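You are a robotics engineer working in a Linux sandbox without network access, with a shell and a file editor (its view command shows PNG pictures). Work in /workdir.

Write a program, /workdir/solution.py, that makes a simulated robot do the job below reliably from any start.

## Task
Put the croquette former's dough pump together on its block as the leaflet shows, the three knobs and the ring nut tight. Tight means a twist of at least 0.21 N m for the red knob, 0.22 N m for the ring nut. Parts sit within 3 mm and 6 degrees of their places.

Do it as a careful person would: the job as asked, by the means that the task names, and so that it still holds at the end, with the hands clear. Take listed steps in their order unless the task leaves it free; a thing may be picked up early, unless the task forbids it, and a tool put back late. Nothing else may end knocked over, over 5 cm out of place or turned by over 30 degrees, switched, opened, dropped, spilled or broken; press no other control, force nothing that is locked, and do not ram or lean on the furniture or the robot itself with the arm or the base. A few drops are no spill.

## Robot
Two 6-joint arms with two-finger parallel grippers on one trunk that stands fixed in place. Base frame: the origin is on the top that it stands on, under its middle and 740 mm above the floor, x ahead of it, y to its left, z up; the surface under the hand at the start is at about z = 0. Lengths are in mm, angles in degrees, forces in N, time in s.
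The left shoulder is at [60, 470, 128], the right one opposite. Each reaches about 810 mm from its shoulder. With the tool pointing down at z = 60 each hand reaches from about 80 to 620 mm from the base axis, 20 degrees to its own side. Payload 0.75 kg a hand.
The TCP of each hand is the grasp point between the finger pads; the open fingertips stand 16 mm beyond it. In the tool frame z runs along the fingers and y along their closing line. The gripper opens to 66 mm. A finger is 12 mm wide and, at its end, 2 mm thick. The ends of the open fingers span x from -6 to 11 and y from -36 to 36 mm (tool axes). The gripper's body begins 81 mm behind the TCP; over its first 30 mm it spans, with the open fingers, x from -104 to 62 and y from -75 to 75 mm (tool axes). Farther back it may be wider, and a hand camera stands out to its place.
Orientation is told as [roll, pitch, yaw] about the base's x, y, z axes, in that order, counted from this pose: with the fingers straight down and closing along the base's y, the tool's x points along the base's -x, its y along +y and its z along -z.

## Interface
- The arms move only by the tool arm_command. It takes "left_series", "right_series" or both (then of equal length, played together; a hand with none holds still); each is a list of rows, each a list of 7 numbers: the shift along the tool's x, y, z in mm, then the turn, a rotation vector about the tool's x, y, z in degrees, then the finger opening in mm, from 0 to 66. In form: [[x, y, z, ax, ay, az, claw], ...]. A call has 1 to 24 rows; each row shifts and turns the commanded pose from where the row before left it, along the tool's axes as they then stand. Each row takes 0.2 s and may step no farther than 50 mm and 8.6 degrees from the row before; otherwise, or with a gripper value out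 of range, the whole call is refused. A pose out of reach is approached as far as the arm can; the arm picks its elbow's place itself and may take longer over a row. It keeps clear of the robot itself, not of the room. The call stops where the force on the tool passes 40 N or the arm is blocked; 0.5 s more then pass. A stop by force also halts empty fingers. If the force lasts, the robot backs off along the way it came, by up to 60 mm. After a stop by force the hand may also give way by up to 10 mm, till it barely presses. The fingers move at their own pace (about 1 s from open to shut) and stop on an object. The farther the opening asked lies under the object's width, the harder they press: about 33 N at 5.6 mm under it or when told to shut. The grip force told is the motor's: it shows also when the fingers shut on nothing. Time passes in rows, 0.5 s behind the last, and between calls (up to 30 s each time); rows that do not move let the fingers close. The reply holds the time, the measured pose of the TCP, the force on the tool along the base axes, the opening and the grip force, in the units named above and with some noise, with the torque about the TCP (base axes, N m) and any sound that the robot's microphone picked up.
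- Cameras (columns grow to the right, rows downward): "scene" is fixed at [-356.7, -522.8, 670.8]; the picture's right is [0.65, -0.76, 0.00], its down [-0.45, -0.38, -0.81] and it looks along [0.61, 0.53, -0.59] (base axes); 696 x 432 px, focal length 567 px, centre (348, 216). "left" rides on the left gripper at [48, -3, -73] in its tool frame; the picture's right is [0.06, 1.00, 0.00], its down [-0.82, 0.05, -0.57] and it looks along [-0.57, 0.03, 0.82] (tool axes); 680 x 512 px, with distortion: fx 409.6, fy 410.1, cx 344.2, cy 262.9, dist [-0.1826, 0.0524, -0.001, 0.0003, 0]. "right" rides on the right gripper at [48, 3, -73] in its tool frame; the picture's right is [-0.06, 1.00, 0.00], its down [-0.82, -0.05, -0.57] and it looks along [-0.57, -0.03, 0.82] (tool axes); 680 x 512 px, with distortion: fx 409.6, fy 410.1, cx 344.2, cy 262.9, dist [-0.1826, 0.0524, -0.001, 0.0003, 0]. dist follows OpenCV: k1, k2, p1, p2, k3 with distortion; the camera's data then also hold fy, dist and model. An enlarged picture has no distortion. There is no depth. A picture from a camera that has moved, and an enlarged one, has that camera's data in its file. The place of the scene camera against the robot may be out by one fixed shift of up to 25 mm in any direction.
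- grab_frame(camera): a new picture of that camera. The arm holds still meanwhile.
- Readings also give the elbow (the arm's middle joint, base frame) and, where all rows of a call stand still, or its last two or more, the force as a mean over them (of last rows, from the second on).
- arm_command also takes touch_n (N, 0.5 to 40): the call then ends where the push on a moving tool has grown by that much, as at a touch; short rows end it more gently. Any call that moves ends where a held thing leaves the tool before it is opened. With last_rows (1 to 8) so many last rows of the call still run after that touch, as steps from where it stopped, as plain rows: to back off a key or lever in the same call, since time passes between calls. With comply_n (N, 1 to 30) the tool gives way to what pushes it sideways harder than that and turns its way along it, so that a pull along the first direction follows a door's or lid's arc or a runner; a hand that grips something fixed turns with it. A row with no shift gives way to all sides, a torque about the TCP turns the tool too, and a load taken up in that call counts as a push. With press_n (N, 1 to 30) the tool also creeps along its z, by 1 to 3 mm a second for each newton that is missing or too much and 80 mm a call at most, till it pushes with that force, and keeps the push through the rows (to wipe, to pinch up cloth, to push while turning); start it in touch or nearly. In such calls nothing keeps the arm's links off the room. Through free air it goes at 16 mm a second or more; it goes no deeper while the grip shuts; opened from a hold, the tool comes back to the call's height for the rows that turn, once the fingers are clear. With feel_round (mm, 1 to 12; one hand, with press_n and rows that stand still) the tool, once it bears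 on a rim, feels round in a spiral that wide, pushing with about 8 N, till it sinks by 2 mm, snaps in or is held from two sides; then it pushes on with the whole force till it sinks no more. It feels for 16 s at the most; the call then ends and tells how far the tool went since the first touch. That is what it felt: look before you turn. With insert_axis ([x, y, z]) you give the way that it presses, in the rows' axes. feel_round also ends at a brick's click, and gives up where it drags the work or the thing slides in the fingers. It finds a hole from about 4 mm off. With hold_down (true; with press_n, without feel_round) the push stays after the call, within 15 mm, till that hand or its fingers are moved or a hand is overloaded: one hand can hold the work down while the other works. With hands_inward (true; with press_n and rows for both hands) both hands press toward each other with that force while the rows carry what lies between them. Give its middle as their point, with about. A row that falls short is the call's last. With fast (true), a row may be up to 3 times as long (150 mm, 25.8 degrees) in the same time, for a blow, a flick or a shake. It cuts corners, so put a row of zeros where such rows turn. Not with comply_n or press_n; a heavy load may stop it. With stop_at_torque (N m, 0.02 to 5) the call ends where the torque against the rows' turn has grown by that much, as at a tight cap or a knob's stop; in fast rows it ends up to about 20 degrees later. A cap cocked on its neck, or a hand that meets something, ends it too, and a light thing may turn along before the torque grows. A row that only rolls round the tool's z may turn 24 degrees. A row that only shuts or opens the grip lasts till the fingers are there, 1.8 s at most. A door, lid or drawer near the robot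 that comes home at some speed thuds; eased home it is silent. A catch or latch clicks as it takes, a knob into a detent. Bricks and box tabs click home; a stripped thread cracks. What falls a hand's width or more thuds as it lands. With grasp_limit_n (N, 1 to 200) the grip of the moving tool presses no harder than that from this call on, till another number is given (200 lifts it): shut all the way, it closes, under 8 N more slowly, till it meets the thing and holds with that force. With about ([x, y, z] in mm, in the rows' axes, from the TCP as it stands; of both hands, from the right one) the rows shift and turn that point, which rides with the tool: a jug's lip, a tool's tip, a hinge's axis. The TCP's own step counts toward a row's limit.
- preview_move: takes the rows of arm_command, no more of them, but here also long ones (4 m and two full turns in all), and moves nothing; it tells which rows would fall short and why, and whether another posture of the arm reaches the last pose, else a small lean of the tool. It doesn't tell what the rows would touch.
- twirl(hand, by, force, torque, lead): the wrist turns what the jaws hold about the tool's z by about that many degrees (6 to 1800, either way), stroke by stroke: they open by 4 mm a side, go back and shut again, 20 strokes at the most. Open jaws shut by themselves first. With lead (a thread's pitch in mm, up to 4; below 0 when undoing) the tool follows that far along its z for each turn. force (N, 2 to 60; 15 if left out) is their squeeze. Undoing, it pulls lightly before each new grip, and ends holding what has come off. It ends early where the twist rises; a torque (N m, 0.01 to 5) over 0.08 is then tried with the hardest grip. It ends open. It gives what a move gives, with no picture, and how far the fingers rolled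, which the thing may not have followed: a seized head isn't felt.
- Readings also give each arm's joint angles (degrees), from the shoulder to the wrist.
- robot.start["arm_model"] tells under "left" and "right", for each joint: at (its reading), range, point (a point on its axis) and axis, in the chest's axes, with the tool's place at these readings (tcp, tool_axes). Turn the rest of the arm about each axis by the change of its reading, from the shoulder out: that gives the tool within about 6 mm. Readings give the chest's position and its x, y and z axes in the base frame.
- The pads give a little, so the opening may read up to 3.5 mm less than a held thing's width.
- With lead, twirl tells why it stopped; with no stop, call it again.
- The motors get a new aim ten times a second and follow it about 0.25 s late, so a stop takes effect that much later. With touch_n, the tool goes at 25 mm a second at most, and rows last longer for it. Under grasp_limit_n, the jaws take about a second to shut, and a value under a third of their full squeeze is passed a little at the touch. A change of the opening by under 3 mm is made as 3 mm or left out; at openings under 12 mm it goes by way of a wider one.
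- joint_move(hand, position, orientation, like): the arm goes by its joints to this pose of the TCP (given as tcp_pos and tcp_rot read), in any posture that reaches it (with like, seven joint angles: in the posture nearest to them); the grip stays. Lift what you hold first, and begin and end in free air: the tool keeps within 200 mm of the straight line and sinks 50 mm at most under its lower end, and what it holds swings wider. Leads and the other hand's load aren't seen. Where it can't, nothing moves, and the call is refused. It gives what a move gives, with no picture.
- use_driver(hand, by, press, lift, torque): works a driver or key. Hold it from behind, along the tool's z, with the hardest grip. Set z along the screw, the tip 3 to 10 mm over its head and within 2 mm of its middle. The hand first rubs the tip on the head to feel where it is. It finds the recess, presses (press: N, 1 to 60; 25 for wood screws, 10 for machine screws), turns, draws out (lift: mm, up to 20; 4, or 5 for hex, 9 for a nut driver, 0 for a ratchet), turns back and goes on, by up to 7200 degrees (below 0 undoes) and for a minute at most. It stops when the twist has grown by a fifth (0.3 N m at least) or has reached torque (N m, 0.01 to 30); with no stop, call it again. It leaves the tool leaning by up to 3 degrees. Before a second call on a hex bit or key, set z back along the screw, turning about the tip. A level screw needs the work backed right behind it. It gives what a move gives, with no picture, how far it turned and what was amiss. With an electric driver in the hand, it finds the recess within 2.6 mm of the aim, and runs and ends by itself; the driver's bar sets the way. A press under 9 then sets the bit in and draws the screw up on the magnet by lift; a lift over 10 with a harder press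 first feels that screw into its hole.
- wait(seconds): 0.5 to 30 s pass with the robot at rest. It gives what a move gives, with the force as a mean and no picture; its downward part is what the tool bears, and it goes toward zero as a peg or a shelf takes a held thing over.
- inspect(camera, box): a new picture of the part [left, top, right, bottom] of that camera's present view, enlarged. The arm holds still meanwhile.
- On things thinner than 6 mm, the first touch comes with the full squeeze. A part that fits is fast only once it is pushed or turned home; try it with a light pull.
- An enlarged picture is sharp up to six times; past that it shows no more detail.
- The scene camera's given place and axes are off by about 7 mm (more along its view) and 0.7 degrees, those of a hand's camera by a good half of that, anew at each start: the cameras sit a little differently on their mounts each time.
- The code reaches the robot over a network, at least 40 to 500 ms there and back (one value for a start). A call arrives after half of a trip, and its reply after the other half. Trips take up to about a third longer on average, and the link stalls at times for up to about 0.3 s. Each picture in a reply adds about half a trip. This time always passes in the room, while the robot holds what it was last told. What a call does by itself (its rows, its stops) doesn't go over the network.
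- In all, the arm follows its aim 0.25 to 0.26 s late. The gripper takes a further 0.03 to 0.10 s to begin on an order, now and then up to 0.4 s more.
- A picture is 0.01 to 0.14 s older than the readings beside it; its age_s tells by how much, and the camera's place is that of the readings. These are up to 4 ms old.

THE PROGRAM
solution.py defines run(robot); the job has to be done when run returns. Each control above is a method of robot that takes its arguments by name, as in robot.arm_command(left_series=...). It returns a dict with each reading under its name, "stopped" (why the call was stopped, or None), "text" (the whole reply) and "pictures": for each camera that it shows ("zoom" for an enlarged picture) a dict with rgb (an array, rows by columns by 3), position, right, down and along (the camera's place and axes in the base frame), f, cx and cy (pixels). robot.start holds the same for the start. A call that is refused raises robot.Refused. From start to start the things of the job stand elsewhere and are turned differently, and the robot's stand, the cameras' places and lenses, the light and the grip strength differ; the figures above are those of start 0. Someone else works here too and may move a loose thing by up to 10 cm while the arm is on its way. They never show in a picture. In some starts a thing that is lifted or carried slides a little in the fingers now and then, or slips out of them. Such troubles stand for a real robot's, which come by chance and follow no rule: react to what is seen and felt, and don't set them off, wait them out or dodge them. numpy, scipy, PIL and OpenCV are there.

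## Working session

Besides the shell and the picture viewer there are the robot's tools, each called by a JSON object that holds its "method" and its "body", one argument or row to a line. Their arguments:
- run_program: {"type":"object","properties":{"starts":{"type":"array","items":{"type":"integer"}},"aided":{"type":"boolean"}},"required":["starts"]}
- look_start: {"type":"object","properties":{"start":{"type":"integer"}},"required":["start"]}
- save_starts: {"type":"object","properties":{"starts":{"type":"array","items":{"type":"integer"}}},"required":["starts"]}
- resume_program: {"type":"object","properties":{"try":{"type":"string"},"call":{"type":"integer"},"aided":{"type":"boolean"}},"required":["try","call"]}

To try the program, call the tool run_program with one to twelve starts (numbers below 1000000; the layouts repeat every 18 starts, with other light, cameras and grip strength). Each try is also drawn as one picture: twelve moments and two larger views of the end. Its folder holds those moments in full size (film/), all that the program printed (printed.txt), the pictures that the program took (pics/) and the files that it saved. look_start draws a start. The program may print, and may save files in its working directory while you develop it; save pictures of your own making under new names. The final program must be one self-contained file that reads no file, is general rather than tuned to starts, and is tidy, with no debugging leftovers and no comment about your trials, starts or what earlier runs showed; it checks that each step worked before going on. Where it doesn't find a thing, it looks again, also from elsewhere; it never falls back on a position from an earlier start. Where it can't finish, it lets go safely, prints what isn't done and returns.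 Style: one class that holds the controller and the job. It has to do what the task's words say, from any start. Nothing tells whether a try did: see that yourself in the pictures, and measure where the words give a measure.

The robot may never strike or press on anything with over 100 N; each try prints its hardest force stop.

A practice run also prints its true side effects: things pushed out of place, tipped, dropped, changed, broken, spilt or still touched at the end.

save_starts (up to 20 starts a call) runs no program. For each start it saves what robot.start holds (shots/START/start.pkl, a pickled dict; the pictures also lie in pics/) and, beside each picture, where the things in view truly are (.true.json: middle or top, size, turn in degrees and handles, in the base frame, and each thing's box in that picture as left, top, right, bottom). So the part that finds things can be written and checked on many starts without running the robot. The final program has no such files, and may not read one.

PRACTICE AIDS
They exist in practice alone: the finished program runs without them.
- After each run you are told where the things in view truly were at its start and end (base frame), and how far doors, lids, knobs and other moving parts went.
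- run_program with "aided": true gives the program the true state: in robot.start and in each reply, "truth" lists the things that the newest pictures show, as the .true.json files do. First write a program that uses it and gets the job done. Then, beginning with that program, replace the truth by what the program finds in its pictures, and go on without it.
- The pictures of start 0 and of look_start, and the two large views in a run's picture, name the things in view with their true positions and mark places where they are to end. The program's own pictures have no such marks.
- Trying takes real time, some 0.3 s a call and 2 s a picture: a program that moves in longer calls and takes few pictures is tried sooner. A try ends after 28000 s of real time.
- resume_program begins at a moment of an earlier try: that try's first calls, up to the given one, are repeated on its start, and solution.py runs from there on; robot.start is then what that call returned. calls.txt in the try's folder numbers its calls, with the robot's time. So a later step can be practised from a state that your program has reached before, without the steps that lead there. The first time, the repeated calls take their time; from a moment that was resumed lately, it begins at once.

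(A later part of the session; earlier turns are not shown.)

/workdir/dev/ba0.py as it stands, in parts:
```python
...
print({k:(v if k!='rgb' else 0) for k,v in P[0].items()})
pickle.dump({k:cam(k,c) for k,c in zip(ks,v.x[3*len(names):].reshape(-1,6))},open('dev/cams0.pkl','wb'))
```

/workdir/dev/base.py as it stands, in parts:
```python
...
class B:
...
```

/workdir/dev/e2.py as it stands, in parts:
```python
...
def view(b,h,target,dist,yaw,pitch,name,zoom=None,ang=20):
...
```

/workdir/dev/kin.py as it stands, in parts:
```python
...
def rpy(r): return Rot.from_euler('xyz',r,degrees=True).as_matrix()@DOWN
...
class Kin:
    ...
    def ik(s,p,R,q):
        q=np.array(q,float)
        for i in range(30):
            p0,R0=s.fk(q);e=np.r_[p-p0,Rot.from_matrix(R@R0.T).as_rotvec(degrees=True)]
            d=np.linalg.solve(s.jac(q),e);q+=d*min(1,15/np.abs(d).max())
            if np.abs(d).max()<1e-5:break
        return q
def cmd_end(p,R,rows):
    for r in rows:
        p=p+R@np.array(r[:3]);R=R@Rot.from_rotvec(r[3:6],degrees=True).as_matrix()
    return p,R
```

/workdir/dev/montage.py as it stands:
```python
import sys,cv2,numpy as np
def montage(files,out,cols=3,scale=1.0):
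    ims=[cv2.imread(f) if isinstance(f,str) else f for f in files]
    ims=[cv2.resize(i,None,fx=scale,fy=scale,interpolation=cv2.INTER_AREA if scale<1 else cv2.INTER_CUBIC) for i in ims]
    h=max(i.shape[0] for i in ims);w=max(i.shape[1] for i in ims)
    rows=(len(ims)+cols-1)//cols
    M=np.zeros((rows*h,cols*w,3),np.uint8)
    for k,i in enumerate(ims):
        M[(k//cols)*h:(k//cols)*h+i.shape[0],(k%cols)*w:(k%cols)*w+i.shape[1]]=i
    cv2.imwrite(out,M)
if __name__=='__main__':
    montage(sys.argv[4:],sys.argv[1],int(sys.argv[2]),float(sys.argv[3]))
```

View /workdir/view/a.png

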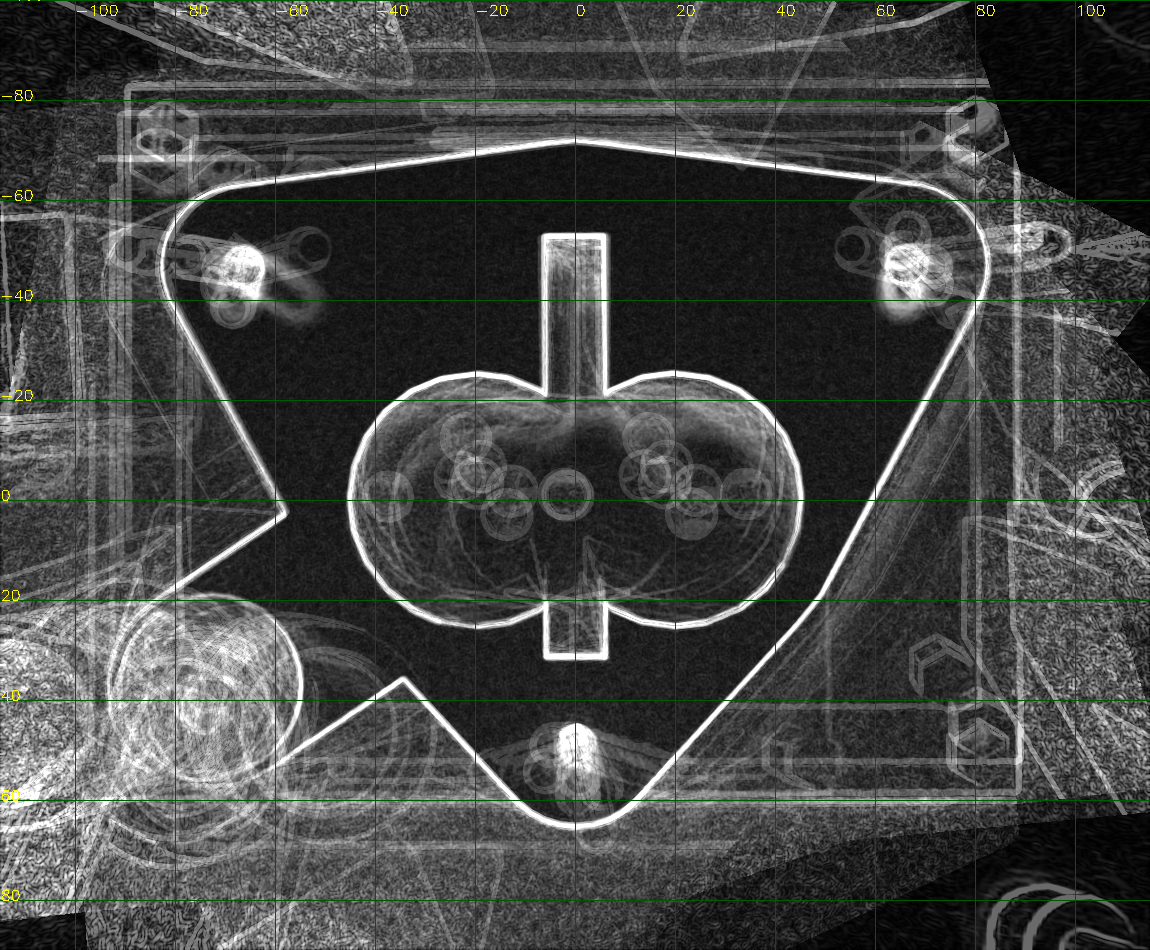

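```bash
cd /workdir; cat > dev/vis0.py <<'E'
import numpy as np,pickle,cv2
from types import SimpleNamespace as NS
from scipy.spatial.transform import Rotation as Rot
from scipy.optimize import least_squares
np.set_printoptions(precision=2,suppress=True,linewidth=170)
DIST=np.array([-0.1826,0.0524,-0.001,0.0003,0])
def lens(p):
    return NS(fx=p['f'],fy=p.get('fy',p['f']),cx=p['cx']-.5,cy=p['cy']-.5,dist=DIST if 'dist' in p else np.zeros(5))
def project(L,q):
    x,y=q[...,0]/q[...,2],q[...,1]/q[...,2];k1,k2,p1,p2,k3=L.dist
    r=x*x+y*y;g=1+r*(k1+r*(k2+r*k3))
    return np.stack([L.fx*(x*g+2*p1*x*y+p2*(r+2*x*x))+L.cx,L.fy*(y*g+p1*(r+2*y*y)+2*p2*x*y)+L.cy],-1)
def seg(a,b,n):
    a,b=np.array(a,float),np.array(b,float);f=((np.arange(n)+.5)/n)[:,None]
    return np.c_[a+(b-a)*f,np.tile((b-a)/np.linalg.norm(b-a),(n,1))]
def arc(c,r,z,n,a0=0,a1=2*np.pi):
    a=a0+(a1-a0)*(np.arange(n)+.5)/n
    return np.c_[c[0]+r*np.cos(a),c[1]+r*np.sin(a),np.full(n,z),-np.sin(a),np.cos(a),np.zeros(n)]
def hull(cs,z,nl,na):
    out=[];ang=[]
    for (a,ra),(b,rb) in zip(cs,cs[1:]+cs[:1]):
        d=np.array(b,float)-a;L=np.hypot(*d);th=np.arctan2(d[1],d[0])-np.arccos((ra-rb)/L);n=np.array([np.cos(th),np.sin(th)])
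        out.append(seg([*(a+ra*n),z],[*(b+rb*n),z],nl));ang.append(th)
    for i,(a,ra) in enumerate(cs):
        if ra>0: out.append(arc(a,ra,z,na,ang[i-1],ang[i-1]+(ang[i]-ang[i-1])%(2*np.pi)))
    return np.vstack(out)
def prep(rgb,s=0.7):
    return cv2.GaussianBlur(np.sqrt(rgb.astype(np.float32)),(0,0),s)
def search(img,uv,nrm,reach,step=.5):
    o=np.arange(-reach-1,reach+1.01,step);tg=np.c_[-nrm[:,1],nrm[:,0]]
    pr=0
    for k in (-1.5,0,1.5):
        g=(uv[:,None]+o[None,:,None]*nrm[:,None]+k*tg[:,None]).astype(np.float32)
        pr=pr+cv2.remap(img,g[...,0],g[...,1],cv2.INTER_LINEAR,borderMode=cv2.BORDER_REPLICATE)/3
    d=np.linalg.norm(pr[:,2:]-pr[:,:-2],axis=2);o=o[1:-1]
    pk=np.zeros_like(d);pk[:,1:-1]=d[:,1:-1]*((d[:,1:-1]>=d[:,2:])&(d[:,1:-1]>d[:,:-2]))
    sc=np.sqrt(pk)*np.exp(-.5*(o/(reach*.7))**2)
    i=np.clip(sc.argmax(1),1,len(o)-2);r=np.arange(len(d))
    a,b,c=d[r,i-1],d[r,i],d[r,i+1]
    return o[i]+step*np.clip(.5*(a-c)/np.minimum(a-2*b+c,-1e-6),-1,1),pk[r,i]
def visible(H,org,res,P,eye):
    d=eye-P;d/=np.linalg.norm(d,axis=1)[:,None]
    s=np.arange(1.,90,.7);X=P[:,None]+d[:,None]*s[None,:,None]
    i=np.clip(((X[...,0]-org[0])/res+.5).astype(int),0,H.shape[0]-1);j=np.clip(((X[...,1]-org[1])/res+.5).astype(int),0,H.shape[1]-1)
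    return (H[i,j]<X[...,2]).all(1)
E
cat > dev/ba1.py <<'E'
from vis0 import *
import sys
G=dict(zt=41,zf=23.1,sx=-47.1,sy=66.2,fx=48.5,rs=16.8,kx=-71.8,jx=20.5,jy=48.5,rp=25.4,sw=6,s0=-53,s1=31.4,rb=5.2,ox=37,oy=-73.6,zo=65.5,ro=18.5,ri=14.4,lw=21.5,px0=-80.6,px1=74.2,py0=-102.5,py1=103,zp=4,zs=56,rt=3,b=20,
 wx=-18,wy=-180,wa=1.6,wz=20,wl=55,ww=22.5,hz=51,hr=3.8,hd=30)
def model(g):
    g=NS(**g);E={}
    o=np.array([g.ox,g.oy]);u=o/np.hypot(*o);v=np.array([-u[1],u[0]])
    h=hull([((g.fx,0),g.rs),((g.jx,g.jy),0),((g.sx,g.sy),g.rs),((g.kx,0),0),((g.sx,-g.sy),g.rs),((g.jx,-g.jy),0)],g.zt,24,14)
    keep=np.ones(len(h),bool);keep[4*24+17:5*24+11]=False
    E['top']=h[keep]
    E['lug']=np.vstack([seg([*(u*56+s*v*g.lw),g.zt],[*(o+s*v*g.lw),g.zt],10) for s in(-1,1)])
    E['pocket']=np.vstack([arc((0,g.b),g.rp,g.zt,36,-.5,np.pi+.5),arc((0,-g.b),g.rp,g.zt,36,np.pi-.5,2*np.pi+.5)])
    E['slot']=np.vstack([seg((g.s0,s*g.sw,g.zt),(-23,s*g.sw,g.zt),12) for s in(-1,1)]+[seg((g.s1,s*g.sw,g.zt),(22,s*g.sw,g.zt),4) for s in(-1,1)]+[seg((x,-5,g.zt),(x,5,g.zt),5) for x in(g.s0,g.s1)])
    E['bore']=np.vstack([arc((0,s*g.b),g.rb,g.zf,20) for s in(-1,1)])
    E['out']=np.vstack([arc(o,g.ro,g.zo,36),arc(o,g.ri,g.zo,30)])
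    E['stud']=np.vstack([arc(c,g.rt,g.zs,12) for c in[(g.fx,0),(g.sx,g.sy),(g.sx,-g.sy)]])
    c=[(g.px0,g.py0),(g.px1,g.py0),(g.px1,g.py1),(g.px0,g.py1)]
    E['plate']=np.vstack([seg((*a,g.zp),(*b,g.zp),30) for a,b in zip(c,c[1:]+c[:1])])
    a=np.array([np.cos(g.wa),np.sin(g.wa)]);b=np.array([-a[1],a[0]]);w=np.array([g.wx,g.wy])
    c=[w+a*g.wl*i+b*g.ww*j for i,j in[(-1,-1),(1,-1),(1,1),(-1,1)]]
    E['wood']=np.vstack([seg((*a_,g.wz),(*b_,g.wz),20) for a_,b_ in zip(c,c[1:]+c[:1])])
    E['pins']=np.vstack([arc(w+a*s*g.hd,g.hr,g.hz,14) for s in(-1,1)])
    return E
def height(g):
    E=model(g);g=NS(**g);H=np.zeros((1200,1600),np.float32);org=(-150,-270);res=.25
    def px(P): return np.round((np.array(P)[:,1::-1]-org[::-1])/res*16).astype(np.int32)
    def fill(P,z): cv2.fillConvexPoly(H,cv2.convexHull(px(P)),float(z),shift=4)
    fill(E['top'][:,:2]*.995,g.zt);fill(np.vstack([E['lug'],arc((g.ox,g.oy),g.lw-.4,0,30),np.zeros((1,6))]),g.zt)
    for s in(-1,1): fill(arc((0,s*g.b),g.rp+.3,0,60),g.zf)
    fill(E['slot'],g.zf);fill(arc((g.ox,g.oy),g.ro,0,40),g.zo)
    for c in[(g.fx,0),(g.sx,g.sy),(g.sx,-g.sy)]: fill(arc(c,4,0,20),g.zs-.5)
    return H,org,res
if __name__=='__main__':
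    C0=pickle.load(open('dev/cams0.pkl','rb'))
    views=[]
    for k,(R,t) in C0.items():
        for z in['z','']:
            p=pickle.load(open(f'runs/003_start0/bl{k}{z}.pkl','rb'))['pic']
            views.append(NS(k=k,z=z,L=lens(p),img=prep(p['rgb']),rgb=p['rgb'],i=list(C0).index(k)))
    cams=[(R,t) for R,t in C0.values()]
    # wood init from picture 0
    def back(k,uv,z):
        v=[v for v in views if v.k==k and v.z==''][0];R,t=C0[k]
        n=cv2.undistortPoints(np.array([[uv]],float),np.array([[v.L.fx,0,v.L.cx],[0,v.L.fy,v.L.cy],[0,0,1]]),DIST)[0,0];d=R@[*n,1];return t+d*(z-t[2])/d[2]
    a,b=back(3,(294,864-512),51),back(3,(298,912-512),51);print(a,b)
    G['wx'],G['wy']=(a+b)[:2]/2;G['wa']=np.arctan2(*(a-b)[1::-1])
    free=[k for k in G if k not in('b','zp')]
    for it,reach in enumerate([5,4,3,3,2,2,2]):
        E=model(G);M=np.vstack(list(E.values()));lab=np.concatenate([[k]*len(v) for k,v in E.items()]);H,org,res=height(G)
        for v in views:
            R,t=cams[v.i];q=(M[:,:3]-t)@R;uv=project(v.L,q);d=project(v.L,q+.1*M[:,3:]@R)-uv;d/=np.linalg.norm(d,axis=1)[:,None];n=np.c_[-d[:,1],d[:,0]]
            ok=(uv[:,0]>6)&(uv[:,0]<674)&(uv[:,1]>6)&(uv[:,1]<506)&(np.hypot(q[:,0],q[:,1])<1.3*q[:,2])&visible(H,org,res,M[:,:3],t)
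            dark=cv2.dilate(cv2.morphologyEx((v.img.mean(2)<5.6).astype(np.uint8),cv2.MORPH_OPEN,np.ones((35,35))),np.ones((25,25)))
            ok&=dark[np.clip(uv[:,1].astype(int),0,511),np.clip(uv[:,0].astype(int),0,679)]==0
            o,s=search(v.img,uv,n,reach*(1.5 if v.z else 1));ok&=s>.25
            v.ok=ok;v.n=n[ok];v.uv=(uv+o[:,None]*n)[ok]
        def resf(x):
            g=dict(G);g.update(zip(free,x[:len(free)]));M=np.vstack(list(model(g).values()));r=[]
            cs=x[len(free):].reshape(-1,6)
            for v in views:
                R,t=cams[v.i];R=Rot.from_rotvec(cs[v.i,:3]).as_matrix()@R;t=t+cs[v.i,3:]
                r.append(((project(v.L,(M[v.ok,:3]-t)@R)-v.uv)*v.n).sum(1))
            return np.concatenate(r)
        s=least_squares(resf,np.r_[[G[k] for k in free],np.zeros(6*len(cams))],loss='cauchy',f_scale=.5,x_scale='jac',max_nfev=12)
        G.update(zip(free,s.x));cs=s.x[len(free):].reshape(-1,6);cams=[(Rot.from_rotvec(c[:3]).as_matrix()@R,t+c[3:]) for c,(R,t) in zip(cs,cams)]
    print({k:round(float(v),2) for k,v in G.items()})
    L=np.concatenate([lab[v.ok] for v in views]);Z=np.concatenate([[v.z]*v.ok.sum() for v in views])
    for k in E: print(k,[(z,((L==k)&(Z==z)).sum(),round(np.median(np.abs(s.fun[(L==k)&(Z==z)])),2)) for z in ['z','']])
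    pickle.dump((G,dict(zip(C0,cams))),open('dev/ba1.pkl','wb'))
E
time python3 dev/ba1.py
```

```text
[ -37.13 -153.16   51.  ] [ -33.65 -212.46   51.  ]
{'zt': 37.91, 'zf': 20.51, 'sx': -46.86, 'sy': 66.33, 'fx': 48.9, 'rs': 16.44, 'kx': -72.32, 'jx': 21.01, 'jy': 48.19, 'rp': 25.16, 'sw': 6.01, 's0': -52.84, 's1': 31.15, 'rb': 5.12, 'ox': 37.11, 'oy': -73.15, 'zo': 63.57, 'ro': 18.17, 'ri': 14.06, 'lw': 22.62, 'px0': -81.46, 'px1': 73.95, 'py0': -102.06, 'py1': 101.94, 'zp': 4.0, 'zs': 54.67, 'rt': 2.88, 'b': 20.0, 'wx': -36.2, 'wy': -182.81, 'wa': 1.63, 'wz': 20.44, 'wl': 53.86, 'ww': 22.14, 'hz': 50.66, 'hr': 3.52, 'hd': 29.24}
top [('z', np.int64(1221), np.float64(0.17)), ('', np.int64(1147), np.float64(0.25))]
lug [('z', np.int64(77), np.float64(1.19)), ('', np.int64(102), np.float64(0.83))]
pocket [('z', np.int64(557), np.float64(0.39)), ('', np.int64(519), np.float64(0.38))]
slot [('z', np.int64(335), np.float64(0.28)), ('', np.int64(310), np.float64(0.34))]
bore [('z', np.int64(320), np.float64(0.12)), ('', np.int64(300), np.float64(0.25))]
out [('z', np.int64(294), np.float64(0.18)), ('', np.int64(327), np.float64(0.28))]
stud [('z', np.int64(244), np.float64(0.19)), ('', np.int64(240), np.float64(0.33))]
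plate [('z', np.int64(454), np.float64(0.23)), ('', np.int64(456), np.float64(0.17))]
wood [('z', np.int64(56), np.float64(0.16)), ('', np.int64(341), np.float64(0.15))]
pins [('z', np.int64(0), np.float64(nan)), ('', np.int64(123), np.float64(0.13))]
numpy/_core/fromnumeric.py:3860: RuntimeWarning: Mean of empty slice.
  return _methods._mean(a, axis=axis, dtype=dtype,
numpy/_core/_methods.py:144: RuntimeWarning: invalid value encountered in scalar divide
  ret = ret.dtype.type(ret / rcount)

real	0m18.932s
user	0m30.058s
sys	0m0.301s
```

```bash
cd /workdir; cat > dev/a2.py <<'E'
from kin import *
for s in (0,3):
    st=pickle.load(open(f'shots/{s}/start.pkl','rb'))
    L=pickle.load(open(f'runs/004_start{s}/log.pkl','rb'))
    h='right';K=Kin(st['arm_model'][h])
    p,R=np.array(st[h+'_tcp_pos']),rpy(st[h+'_tcp_rot'])
    q=K.ik(p,R,np.array(st[h+'_joint angles'])[J]);q0=q.copy()
    p,R=p+[0,0,0],rpy([0,0,0])
    p=p+np.array([-np.sin(np.radians(-st[h+'_tcp_rot'][1])),np.sin(np.radians(-st[h+'_tcp_rot'][0])),0])*0
    QC=[];QM=[]
    for n,k,r in L:
        if n!='arm_command' or h+'_series' not in k: continue
        p,R=cmd_end(p,R,k[h+'_series']);qm=K.ik(np.array(r[h+'_tcp_pos']),rpy(r[h+'_tcp_rot']),np.array(r[h+'_joint angles'])[J])
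        QC.append(K.ik(p,R,qm));QM.append(qm)
    QC,QM=np.array(QC),np.array(QM);D=np.diff(QC,axis=0);E=(QC-QM)[1:];M=np.diff(QM,axis=0)
    for j in range(6):
        a=M[:,j]>.6;b=M[:,j]<-.6;c=np.abs(D[:,j])<.15
        print(s,j,'pos lag %.2f+-%.2f neg lag %.2f+-%.2f  idle move sd %.2f'%(E[a,j].mean(),E[a,j].std(),E[b,j].mean(),E[b,j].std(),M[c,j].std()),'idle cmd sd %.2f'%D[c,j].std(), 'idle lag %.2f+-%.2f'%(E[c,j].mean(),E[c,j].std()))
    i=np.arange(20,34);print(np.c_[D[i,4],M[i,4],E[i,4]].T)
    print([ (r['right_joint angles'][5]) for n,k,r in L[22:36]])
E
python3 dev/a2.py
```

```text
0 0 pos lag 0.16+-0.06 neg lag -0.24+-0.11  idle move sd 0.04 idle cmd sd 0.03 idle lag 0.04+-0.12
0 1 pos lag -0.39+-0.02 neg lag -1.82+-0.12  idle move sd 0.06 idle cmd sd 0.03 idle lag -1.04+-0.35
0 2 pos lag 1.01+-0.19 neg lag 0.33+-0.15  idle move sd 0.11 idle cmd sd 0.05 idle lag 0.69+-0.20
0 3 pos lag 0.33+-0.07 neg lag -0.10+-0.17  idle move sd 0.11 idle cmd sd 0.03 idle lag 0.04+-0.10
0 4 pos lag -1.27+-0.29 neg lag -1.51+-0.10  idle move sd 0.22 idle cmd sd 0.03 idle lag -1.26+-0.20
0 5 pos lag 0.60+-0.14 neg lag -0.17+-0.22  idle move sd 0.07 idle cmd sd 0.04 idle lag 0.16+-0.13
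[[ 0.01 -0.02 -0.   -0.   -0.01 -0.01 -0.01  0.   -0.    0.01 -0.01 -0.04  0.09  0.01]
 [-0.29  0.13  0.22  0.05 -0.13 -0.03 -0.21  0.68 -0.15 -0.28  0.27 -0.12 -0.16  0.1 ]
 [-0.77 -0.92 -1.14 -1.2  -1.07 -1.05 -0.85 -1.52 -1.38 -1.09 -1.37 -1.3  -1.05 -1.14]]
[87.4, 87.3, 87.5, 87.1, 87.2, 87.4, 87.5, 87.4, 87.4, 87.2, 87.8, 87.7, 87.4, 87.7]
3 0 pos lag 0.24+-0.07 neg lag -0.34+-0.07  idle move sd 0.04 idle cmd sd 0.03 idle lag -0.00+-0.19
3 1 pos lag -0.32+-0.10 neg lag -2.01+-0.08  idle move sd 0.06 idle cmd sd 0.03 idle lag -0.98+-0.33
3 2 pos lag 1.38+-0.24 neg lag 0.78+-0.25  idle move sd 0.13 idle cmd sd 0.05 idle lag 0.97+-0.27
3 3 pos lag 0.12+-0.09 neg lag -0.17+-0.18  idle move sd 0.09 idle cmd sd 0.03 idle lag -0.04+-0.09
3 4 pos lag -1.36+-0.26 neg lag -1.87+-0.34  idle move sd 0.23 idle cmd sd 0.03 idle lag -1.63+-0.21
3 5 pos lag 0.76+-0.11 neg lag 0.02+-0.12  idle move sd 0.07 idle cmd sd 0.04 idle lag 0.41+-0.19
[[ 0.01 -0.01 -0.   -0.   -0.   -0.   -0.01  0.   -0.    0.01 -0.01  0.47  0.12  0.01]
 [-0.01  0.12  0.05  0.12 -0.07  0.01 -0.06 -0.11 -0.03 -0.11 -0.1   0.94 -0.14  0.22]
 [-1.28 -1.41 -1.46 -1.59 -1.52 -1.54 -1.48 -1.37 -1.35 -1.23 -1.14 -1.6  -1.34 -1.55]]
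[87.4, 87.4, 87.4, 87.4, 87.5, 87.6, 87.6, 87.6, 87.6, 87.5, 87.3, 87.3, 87.3, 87.3]
```

```bash
cd /workdir; mkdir -p src; cat > src/00_head.py <<'E'
"""Puts the croquette former's dough pump together with two arms and their hand cameras.

Lengths are in mm and angles in degrees. A pose is a 4 x 4 matrix. The motors' readings are
only roughly where the hands are, so each arm is calibrated against the pump block, and every
grasp and insertion is aimed by fitting edge models of the parts to a fresh picture.
"""
from functools import lru_cache
from types import SimpleNamespace

import cv2
import numpy as np
from numpy.linalg import inv, norm
from scipy.optimize import least_squares
from scipy.spatial.transform import Rotation

E
cat > src/10_geom.py <<'E'

# ---------------------------------------------------------------- poses

FINGERS_DOWN = np.diag([-1.0, 1.0, -1.0])


def pose(position=(0, 0, 0), rotation=np.eye(3)):
    matrix = np.eye(4)
    matrix[:3, :3], matrix[:3, 3] = rotation, position
    return matrix


def turn(vector):
    """The rotation matrix of a rotation vector."""
    return cv2.Rodrigues(np.radians(np.asarray(vector, float)))[0]


def turn_of(rotation):
    """The rotation vector of a rotation matrix."""
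    return Rotation.from_matrix(rotation[:3, :3]).as_rotvec(degrees=True)


def upright(position, yaw=0.0):
    return pose(position, turn((0, 0, yaw)))


def hand_pose(position, yaw, pitch=0.0):
    """A tool pose with the fingers down; the hand camera looks toward the yaw."""
    return pose(position, turn((0, 0, yaw)) @ turn((0, pitch, 0)) @ FINGERS_DOWN)


def yaw_of(frame):
    return np.degrees(np.arctan2(-frame[0, 1], frame[1, 1]))


def tilt_of(frame):
    return np.degrees(np.arccos(min(1.0, abs(frame[2, 2]))))


def wrap(angle, period=360.0):
    return (angle + period / 2) % period - period / 2


def apply(frame, points):
    return np.asarray(points, float) @ frame[:3, :3].T + frame[:3, 3]


def nudged(frame, step):
    """The frame shifted by step[:3] and turned about its origin by step[3:], in outer axes."""
    return pose(frame[:3, 3] + step[:3], turn(step[3:]) @ frame[:3, :3])


def step_between(start, end):
    return np.r_[end[:3, 3] - start[:3, 3], turn_of(end[:3, :3] @ start[:3, :3].T)]


def lifted(frame, height):
    return pose(frame[:3, 3] + (0, 0, height), frame[:3, :3])

E
cat > src/20_shapes.py <<'E'

# ---------------------------------------------------------------- shapes

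CELL = 0.25


def circle(radius, centre=(0, 0), corners=48):
    angle = np.arange(corners) * 2 * np.pi / corners
    return np.c_[np.cos(angle), np.sin(angle)] * radius + centre


def rectangle(x0, x1, y0, y1):
    return np.array([(x0, y0), (x1, y0), (x1, y1), (x0, y1)], float)


def hull(*outlines):
    return cv2.convexHull(np.vstack(outlines).astype(np.float32))[:, 0].astype(float)


def ring(outline, z):
    return np.c_[outline, np.full(len(outline), float(z))]


def prism(outline, *heights):
    return [ring(outline, z) for z in heights]


def lathe(*profile, centre=(0, 0)):
    return [ring(circle(radius, centre), z) for radius, z in profile]


def along_lines(starts, ends, spacing):
    """Evenly spaced points on a chain of straight lines, each with the line's direction."""
    lengths = norm(ends - starts, axis=1) + 1e-9
    reached = np.cumsum(lengths)
    count = max(2, int(round(reached[-1] / spacing)))
    at = (np.arange(count) + 0.5) * reached[-1] / count
    line = np.searchsorted(reached, at)
    direction = (ends - starts)[line] / lengths[line, None]
    return np.c_[ends[line] - direction * (reached[line] - at)[:, None], direction]


def solid(bodies, holes=(), extras=(), spacing=1.5, plain=()):
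    """An edge model from stacks of rings: bodies, holes cut in them, extras set on top.

    The rings of a stack rise; its rims are edges, apart from those listed in plain.
    """
    stacks = [*bodies, *holes, *extras]
    corners = np.vstack([r for stack in stacks for r in stack])
    origin = corners[:, :2].min(0) - 2
    relief = np.zeros(((corners[:, :2].max(0) + 2 - origin) / CELL).astype(int), np.float32)
    for group, is_hole in ((bodies, False), (holes, True), (extras, False)):
        for stack in group:
            layer = np.full_like(relief, 1e3 if is_hole else 0)
            levels = [low + (high - low) * part for low, high in zip(stack, stack[1:])
                      for part in np.linspace(0, 1, 9)]
            for level in levels[::-1] if is_hole else levels:
                cells = np.round((level[:, 1::-1] - origin[::-1]) / CELL * 16).astype(np.int32)
                cv2.fillPoly(layer, [cells], float(level[0, 2]), shift=4)
            relief = np.minimum(relief, layer) if is_hole else np.maximum(relief, layer)
    rims = np.vstack([along_lines(r, np.roll(r, -1, 0), spacing) for stack in stacks
                      for r in stack if not any(r is other for other in plain)])
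    shape = SimpleNamespace(origin=origin, spacing=spacing, height=corners[:, 2].max(),
                            relief=cv2.erode(relief, np.ones((3, 3), np.uint8)),
                            walls=[w for stack in (*bodies, *extras) for w in zip(stack, stack[1:])])
    across = np.c_[rims[:, 4], -rims[:, 3], np.zeros(len(rims))]
    sides = [relief_at(shape, rims[:, :3] + side * across) for side in (-0.8, 0.8)]
    shape.rims = rims[np.abs(sides[0] - sides[1]) > 0.2]
    return shape


def relief_at(shape, points):
    cell = np.round((points[..., :2] - shape.origin) / CELL).astype(int)
    cell = np.clip(cell, 0, np.array(shape.relief.shape) - 1)
    return shape.relief[cell[..., 0], cell[..., 1]]


def edges_seen(shape, eye):
    """The rims and outlines of a shape that an eye in its frame sees: points and directions."""
    edges = [shape.rims]
    for low, high in shape.walls:
        normal = np.cross(np.roll(low, -1, 0) - low, high - low)
        facing = np.einsum('ij,ij->i', normal, eye - low) > 0
        if high[0, 2] - low[0, 2] > 2 * shape.spacing:
            edges += [along_lines(low[i:i + 1], high[i:i + 1], shape.spacing)
                      for i in np.flatnonzero(facing != np.roll(facing, 1))]
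    edges = np.vstack(edges)
    ray = eye - edges[:, :3]
    ray /= norm(ray, axis=1)[:, None]
    path = edges[:, None, :3] + ray[:, None] * np.arange(1.0, 1.6 * shape.height + 2, 0.7)[:, None]
    return edges[(relief_at(shape, path) <= np.maximum(path[..., 2], 0)).all(1)]

E
cat > src/30_models.py <<'E'

BORES = np.array([(0, -20.5), (0, 20.5)])
STUDS = np.array([(50.0, 0.0), (-48.0, 68.0), (-48.0, -68.0)])
OUTLET = np.array([38.0, -75.0])
POCKET_Z, BLOCK_Z, STUD_Z, OUTLET_Z = 20.0, 38.0, 55.0, 64.0
PUMP_OUTLINE = hull(*(circle(17, stud) for stud in STUDS), [(-74.1, 0), (21.5, 49.4), (21.5, -49.4)])


def block_shape():
    plate = prism(rectangle(-83.7, 75.9, -104.7, 104.7), 0, 3.2)
    body = prism(PUMP_OUTLINE, 3.2, BLOCK_Z)
    lug = prism(hull(circle(21, OUTLET), circle(21, OUTLET + (-30, 45))), 3.2, BLOCK_Z)
    pockets = [prism(circle(25.8, bore), POCKET_Z, BLOCK_Z) for bore in BORES]
    pockets.append(prism(rectangle(-54.2, 32, -6.15, 6.15), POCKET_Z, BLOCK_Z))
    bores = [prism(circle(5.25, bore), 4, POCKET_Z) for bore in BORES]
    studs = [lathe((4, BLOCK_Z), (4, STUD_Z - 1), (3, STUD_Z), centre=stud) for stud in STUDS]
    outlet = lathe((18.65, BLOCK_Z), (18.65, OUTLET_Z), centre=OUTLET)
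    mouth = lathe((13.4, OUTLET_Z - 18), (13.4, OUTLET_Z - 1), (14.4, OUTLET_Z), centre=OUTLET)
    plain = [stack[0] for stack in (plate, body, lug, mouth, *pockets, *bores, *studs)]
    return solid([plate, body, lug, outlet], [*pockets, *bores, mouth], studs, 2.0,
                 plain + [mouth[1], *(stud[1] for stud in studs)])

E
cat > src/40_vision.py <<'E'

# ---------------------------------------------------------------- pictures

def project(view, points):
    """Pixels of points in the frame that view.camera is given in; far off if out of sight."""
    local = (points - view.camera[:3, 3]) @ view.camera[:3, :3]
    depth = np.maximum(local[..., 2], 1e-3)
    x, y = local[..., 0] / depth, local[..., 1] / depth
    r2 = np.minimum(x * x + y * y, 2.5)
    k1, k2, p1, p2, k3 = view.distortion
    gain = 1 + r2 * (k1 + r2 * (k2 + r2 * k3))
    bent = np.stack([x * gain + 2 * p1 * x * y + p2 * (r2 + 2 * x * x),
                     y * gain + 2 * p2 * x * y + p1 * (r2 + 2 * y * y)], -1)
    return np.clip(bent * view.focal + view.centre, -3000, 3000)


def on_level(view, pixels, z):
    """Where the sight lines through pixels meet the level at height z."""
    flat = (np.asarray(pixels, float).reshape(-1, 1, 2) - view.centre) / view.focal
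    flat = cv2.undistortPoints(flat, np.eye(3), view.distortion)[:, 0]
    ray = np.c_[flat, np.ones(len(flat))] @ view.camera[:3, :3].T
    eye = view.camera[:3, 3]
    return eye + ray * ((z - eye[2]) / np.minimum(ray[:, 2:], -1e-3))


def sample(image, pixels):
    """Image values at a two-dimensional array of pixels; zero outside the picture."""
    pixels = pixels.astype(np.float32)
    return cv2.remap(image, pixels[..., 0], pixels[..., 1], cv2.INTER_LINEAR)


def edge_pixels(view, shape, frame, free):
    """The shape's edges that show in the free part of the picture, with pixels and normals."""
    edges = edges_seen(shape, apply(inv(frame), view.camera[:3, 3]))
    pixels = project(view, apply(frame, edges[:, :3]))
    run = project(view, apply(frame, edges[:, :3] + edges[:, 3:])) - pixels
    length = norm(run, axis=1)
    keep = (sample(free, pixels[None])[0] > 0.99) & (length > 0.3 * np.median(length))
    normals = np.c_[-run[keep, 1], run[keep, 0]] / length[keep, None]
    return edges[keep, :3], pixels[keep], normals


def nearest_edges(view, pixels, normals, reach):
    """How far along each normal a clear edge lies, and its contrast."""
    offsets = np.arange(-reach - 1, reach + 1.01, 0.5)
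    line = pixels[:, None] + offsets[:, None] * normals[:, None]
    beside = normals[:, None, ::-1] * (1.5, -1.5)
    profile = sum(sample(view.image, line + side * beside) for side in (-1, 0, 1)) / 3
    slope = norm(profile[:, 2:] - profile[:, :-2], axis=2)
    before, middle, after = slope[:, :-2], slope[:, 1:-1], slope[:, 2:]
    offsets = offsets[2:-2]
    peaks = middle * (middle > before) * (middle >= after)
    best = (np.sqrt(peaks) * np.exp(-(offsets / reach) ** 2)).argmax(1)
    at = np.arange(len(pixels)), best
    bend = np.minimum(before[at] - 2 * middle[at] + after[at], -1e-6)
    return offsets[best] + np.clip(0.25 * (before[at] - after[at]) / bend, -0.5, 0.5), peaks[at]


def fit_shape(view, shape, start, doubt, reaches=(8, 5, 3, 2, 2), free=None, expected=None):
    """Moves a shape from the pose start till its edges lie on the picture's.

    doubt holds how far the pose may be from expected: along and about the outer axes.
    """
    free = view.free if free is None else free
    expected = start if expected is None else expected
    prior = np.diag(1 / np.asarray(doubt, float) ** 2)
    fit = SimpleNamespace(frame=start, support=0.0, count=0, information=prior)
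    for reach in reaches:
        points, pixels, normals = edge_pixels(view, shape, fit.frame, free)
        if len(points) < 12:
            return SimpleNamespace(frame=start, support=0.0, count=0, information=prior)
        offsets, contrast = nearest_edges(view, pixels, normals, reach)
        found = pixels + normals * offsets[:, None]
        trust = np.clip(contrast / view.grain - 1, 0, 3) / 3

        def misfit(frame):
            return np.einsum('ij,ij->i', project(view, apply(frame, points)) - found, normals)

        for _ in range(3):
            error = misfit(fit.frame)
            slopes = np.stack([misfit(nudged(fit.frame, step)) - error for step in 0.01 * np.eye(6)], 1) / 0.01
            weight = trust / (1 + (error / (0.3 * reach)) ** 2) / max(1.0, 0.5 * reach) ** 2
            fit.information = slopes.T @ (slopes * weight[:, None])
            pull = slopes.T @ (weight * error) + prior @ step_between(expected, fit.frame)
            fit.frame = nudged(fit.frame, -np.linalg.solve(fit.information + prior, pull))
        agree = (np.abs(misfit(fit.frame)) < 1.0) & (trust > 0.3)
        fit.support, fit.count = agree.mean(), int(agree.sum())
    return fit


def edge_field(image, grain, blur):
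    """Edge directions as doubled angles, so that light and dark sides count alike."""
    gx, gy = (cv2.Sobel(image, -1, *order, scale=1 / 8) for order in ((1, 0), (0, 1)))
    field = np.dstack([(gx * gx - gy * gy).sum(2), 2 * (gx * gy).sum(2)])
    field /= norm(field, axis=2, keepdims=True) + (2 * grain) ** 2
    return cv2.GaussianBlur(field, (0, 0), blur)


def edge_pattern(pixels, normals, size):
    pattern = np.zeros((*size, 2), np.float32)
    doubled = np.c_[normals[:, 0] ** 2 - normals[:, 1] ** 2, 2 * normals[:, 0] * normals[:, 1]]
    np.add.at(pattern, tuple(np.round(pixels[:, ::-1]).astype(int).T), doubled)
    return pattern


def search_level(view, shape, z, area, yaws, cell=2.0):
    """Likely poses of a shape whose rims at height z lie somewhere in an area of the table."""
    rims = shape.rims[np.abs(shape.rims[:, 2] - z) < 0.1]
    half = int(norm(rims[:, :2], axis=1).max() / cell) + 2
    xs, ys = (np.arange(low - half * cell, high + half * cell, cell) for low, high in area)
    grid = np.dstack([*np.meshgrid(xs, ys), np.full((len(ys), len(xs)), z)])
    pixels = project(view, grid)
    top = sample(cv2.GaussianBlur(view.image, (0, 0), 0.8), pixels)
    usable = cv2.erode(sample(view.free, pixels), np.ones((5, 5), np.uint8))
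    field = edge_field(top, view.grain, 1.2) * usable[..., None]
    found = []
    for yaw in yaws:
        spin = turn((0, 0, yaw))[:2, :2]
        pattern = edge_pattern(rims[:, :2] @ spin.T / cell + half, (rims[:, 4:2:-1] * (1, -1)) @ spin.T,
                               (2 * half + 1,) * 2)
        _, score, _, (column, row) = cv2.minMaxLoc(cv2.matchTemplate(field, pattern, cv2.TM_CCORR))
        found.append((score, upright((xs[column + half], ys[row + half], 0), yaw)))
    return [frame for _, frame in sorted(found, key=lambda entry: -entry[0])]

E
cat > dev/dbg.py <<'E'
import pickle,sys,glob,os
np.set_printoptions(precision=2,suppress=True,linewidth=170)
DIST=np.array([-0.1826,0.0524,-0.001,0.0003,0])
def read_pose(r,h): return pose(r[h+'_tcp_pos'],Rotation.from_euler('xyz',r[h+'_tcp_rot'],degrees=True).as_matrix()@FINGERS_DOWN)
def pic_pose(p): return pose(p['position'],Rotation.from_matrix(np.c_[p['right'],p['down'],p['along']]).as_matrix())
def simple_view(p,camera):
    image=cv2.GaussianBlur(np.sqrt(p['rgb'].astype(np.float32)),(0,0),0.7)
    dark=cv2.dilate(cv2.morphologyEx((image.mean(2)<5.8).astype(np.uint8),cv2.MORPH_OPEN,np.ones((21,21))),np.ones((15,15)))
    free=(1-dark).astype(np.float32);free[:4]=free[-4:]=0;free[:,:4]=free[:,-4:]=0
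    g=np.linalg.norm(image[:,2:]-image[:,:-2],axis=2)
    return SimpleNamespace(rgb=p['rgb'],image=image,free=free,camera=camera,grain=max(.03,np.median(g)*.7),focal=np.array([p['f'],p.get('fy',p['f'])]),centre=np.array([p['cx'],p['cy']])-.5,distortion=DIST if 'dist' in p else np.zeros(5))
def overlay(view,items,scale=1,free=None):
    im=cv2.resize(np.ascontiguousarray(view.rgb[...,::-1]),None,fx=scale,fy=scale,interpolation=cv2.INTER_CUBIC)
    for k,(shape,frame) in enumerate(items):
        _,px,_=edge_pixels(view,shape,frame,view.free if free is None else free)
        for u in px: cv2.circle(im,tuple(np.round(((u+.5)*scale-.5)*16).astype(int)),8,[(0,255,0),(255,0,255),(255,255,0),(0,128,255)][k%4],-1,cv2.LINE_AA,4)
    return im
E
cat > dev/mk.sh <<'E'
#!/bin/bash
cd /workdir; cat src/[0-9]*.py dev/dbg.py > dev/lib.py
E
chmod +x dev/mk.sh; dev/mk.sh; cat > dev/t1.py <<'E'
from lib import *
from montage import montage
import time
t=time.time();B=block_shape();print(time.time()-t,len(B.rims))
ims=[]
for k in range(13):
    d=pickle.load(open(f'runs/003_start0/bl{k}.pkl','rb'));v=simple_view(d['pic'],pic_pose(d['pic']))
    t=time.time();c=search_level(v,B,BLOCK_Z,((150,450),(-200,200)),range(-180,180,5));t1=time.time()
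    fs=[fit_shape(v,B,f,(30,30,30,6,6,6),(14,10,7,5,3,2,2)) for f in c[:3]]
    f=max(fs,key=lambda f:f.count)
    print(k,'%.2f %.2f'%(t1-t,time.time()-t1),c[0][:2,3],yaw_of(c[0]).round(),[(round(g.support,2),g.count) for g in fs],step_between(np.eye(4),f.frame),round(v.grain,3),np.sqrt(np.diag(inv(f.information))))
    ims.append(overlay(v,[(B,f.frame)],1))
montage([ims[5],ims[11]],'view/a.png',2)
E
python3 dev/t1.py | sed 's/np.float64//g'
```

```text
0.031040191650390625 1042
0 0.33 0.38 [304.  10.] -0.0 [((0.94), 867), ((0.94), 867), ((0.94), 867)] [308.69   9.96  -8.89   1.47   0.28  -1.33] 0.129 [0.05 0.04 0.1  0.07 0.07 0.04]
1 0.34 0.32 [304.  12.] -0.0 [((0.96), 882), ((0.96), 881), ((0.96), 881)] [305.97  13.14 -11.35   1.65   0.8   -1.66] 0.121 [0.04 0.04 0.11 0.07 0.07 0.03]
2 0.34 0.33 [304.  12.] -0.0 [((0.95), 795), ((0.95), 795), ((0.95), 795)] [308.62   9.09  -8.99   1.16   0.61  -1.31] 0.13 [0.05 0.04 0.09 0.07 0.07 0.03]
3 0.35 0.35 [308.  12.] -0.0 [((0.93), 822), ((0.93), 821), ((0.93), 822)] [307.95   8.06  -8.54   1.17   0.9   -1.34] 0.131 [0.04 0.07 0.11 0.08 0.06 0.03]
4 0.34 0.36 [306.  12.] -0.0 [((0.92), 813), ((0.92), 812), ((0.2), 192)] [306.01   2.22  -9.07   0.58   0.59  -1.44] 0.133 [0.04 0.13 0.12 0.07 0.06 0.04]
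5 0.35 0.37 [310.  10.] -0.0 [((0.91), 786), ((0.91), 785), ((0.31), 262)] [306.98   7.3   -8.05   1.26   1.11  -1.37] 0.132 [0.05 0.05 0.11 0.07 0.07 0.04]
6 0.33 0.34 [306.   8.] -0.0 [((0.94), 814), ((0.94), 813), ((0.94), 815)] [308.92  10.53  -7.9    1.7    0.41  -1.39] 0.126 [0.05 0.04 0.1  0.06 0.08 0.04]
7 0.33 0.38 [304.  10.] -0.0 [((0.93), 775), ((0.93), 777), ((0.93), 775)] [311.85  12.19  -8.49   2.13   0.09  -0.95] 0.13 [0.07 0.04 0.09 0.05 0.06 0.04]
8 0.34 0.39 [302.  -2.] -0.0 [((0.91), 949), ((0.91), 949), ((0.91), 950)] [306.09  -2.52  -4.14   0.24  -0.3   -1.33] 0.06 [0.05 0.04 0.09 0.06 0.07 0.03]
9 0.35 0.40 [306.  -2.] -0.0 [((0.95), 810), ((0.95), 809), ((0.95), 809)] [308.49  -1.91  -4.12   0.17   0.04  -1.27] 0.061 [0.05 0.04 0.09 0.05 0.07 0.03]
10 0.35 0.38 [310.   0.] -0.0 [((0.9), 752), ((0.9), 752), ((0.89), 750)] [310.36   1.03  -4.32   0.     0.14  -1.31] 0.069 [0.04 0.07 0.12 0.06 0.06 0.03]
11 0.34 0.33 [310.  -2.] -0.0 [((0.91), 795), ((0.9), 791), ((0.85), 744)] [310.7    1.33  -3.07  -0.03   0.68  -1.22] 0.072 [0.04 0.1  0.08 0.04 0.05 0.04]
12 0.33 0.33 [310.   2.] -0.0 [((0.89), 694), ((0.89), 694), ((0.89), 695)] [309.07   4.08  -4.23   0.01   0.15  -1.3 ] 0.063 [0.05 0.05 0.11 0.06 0.07 0.03]
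```

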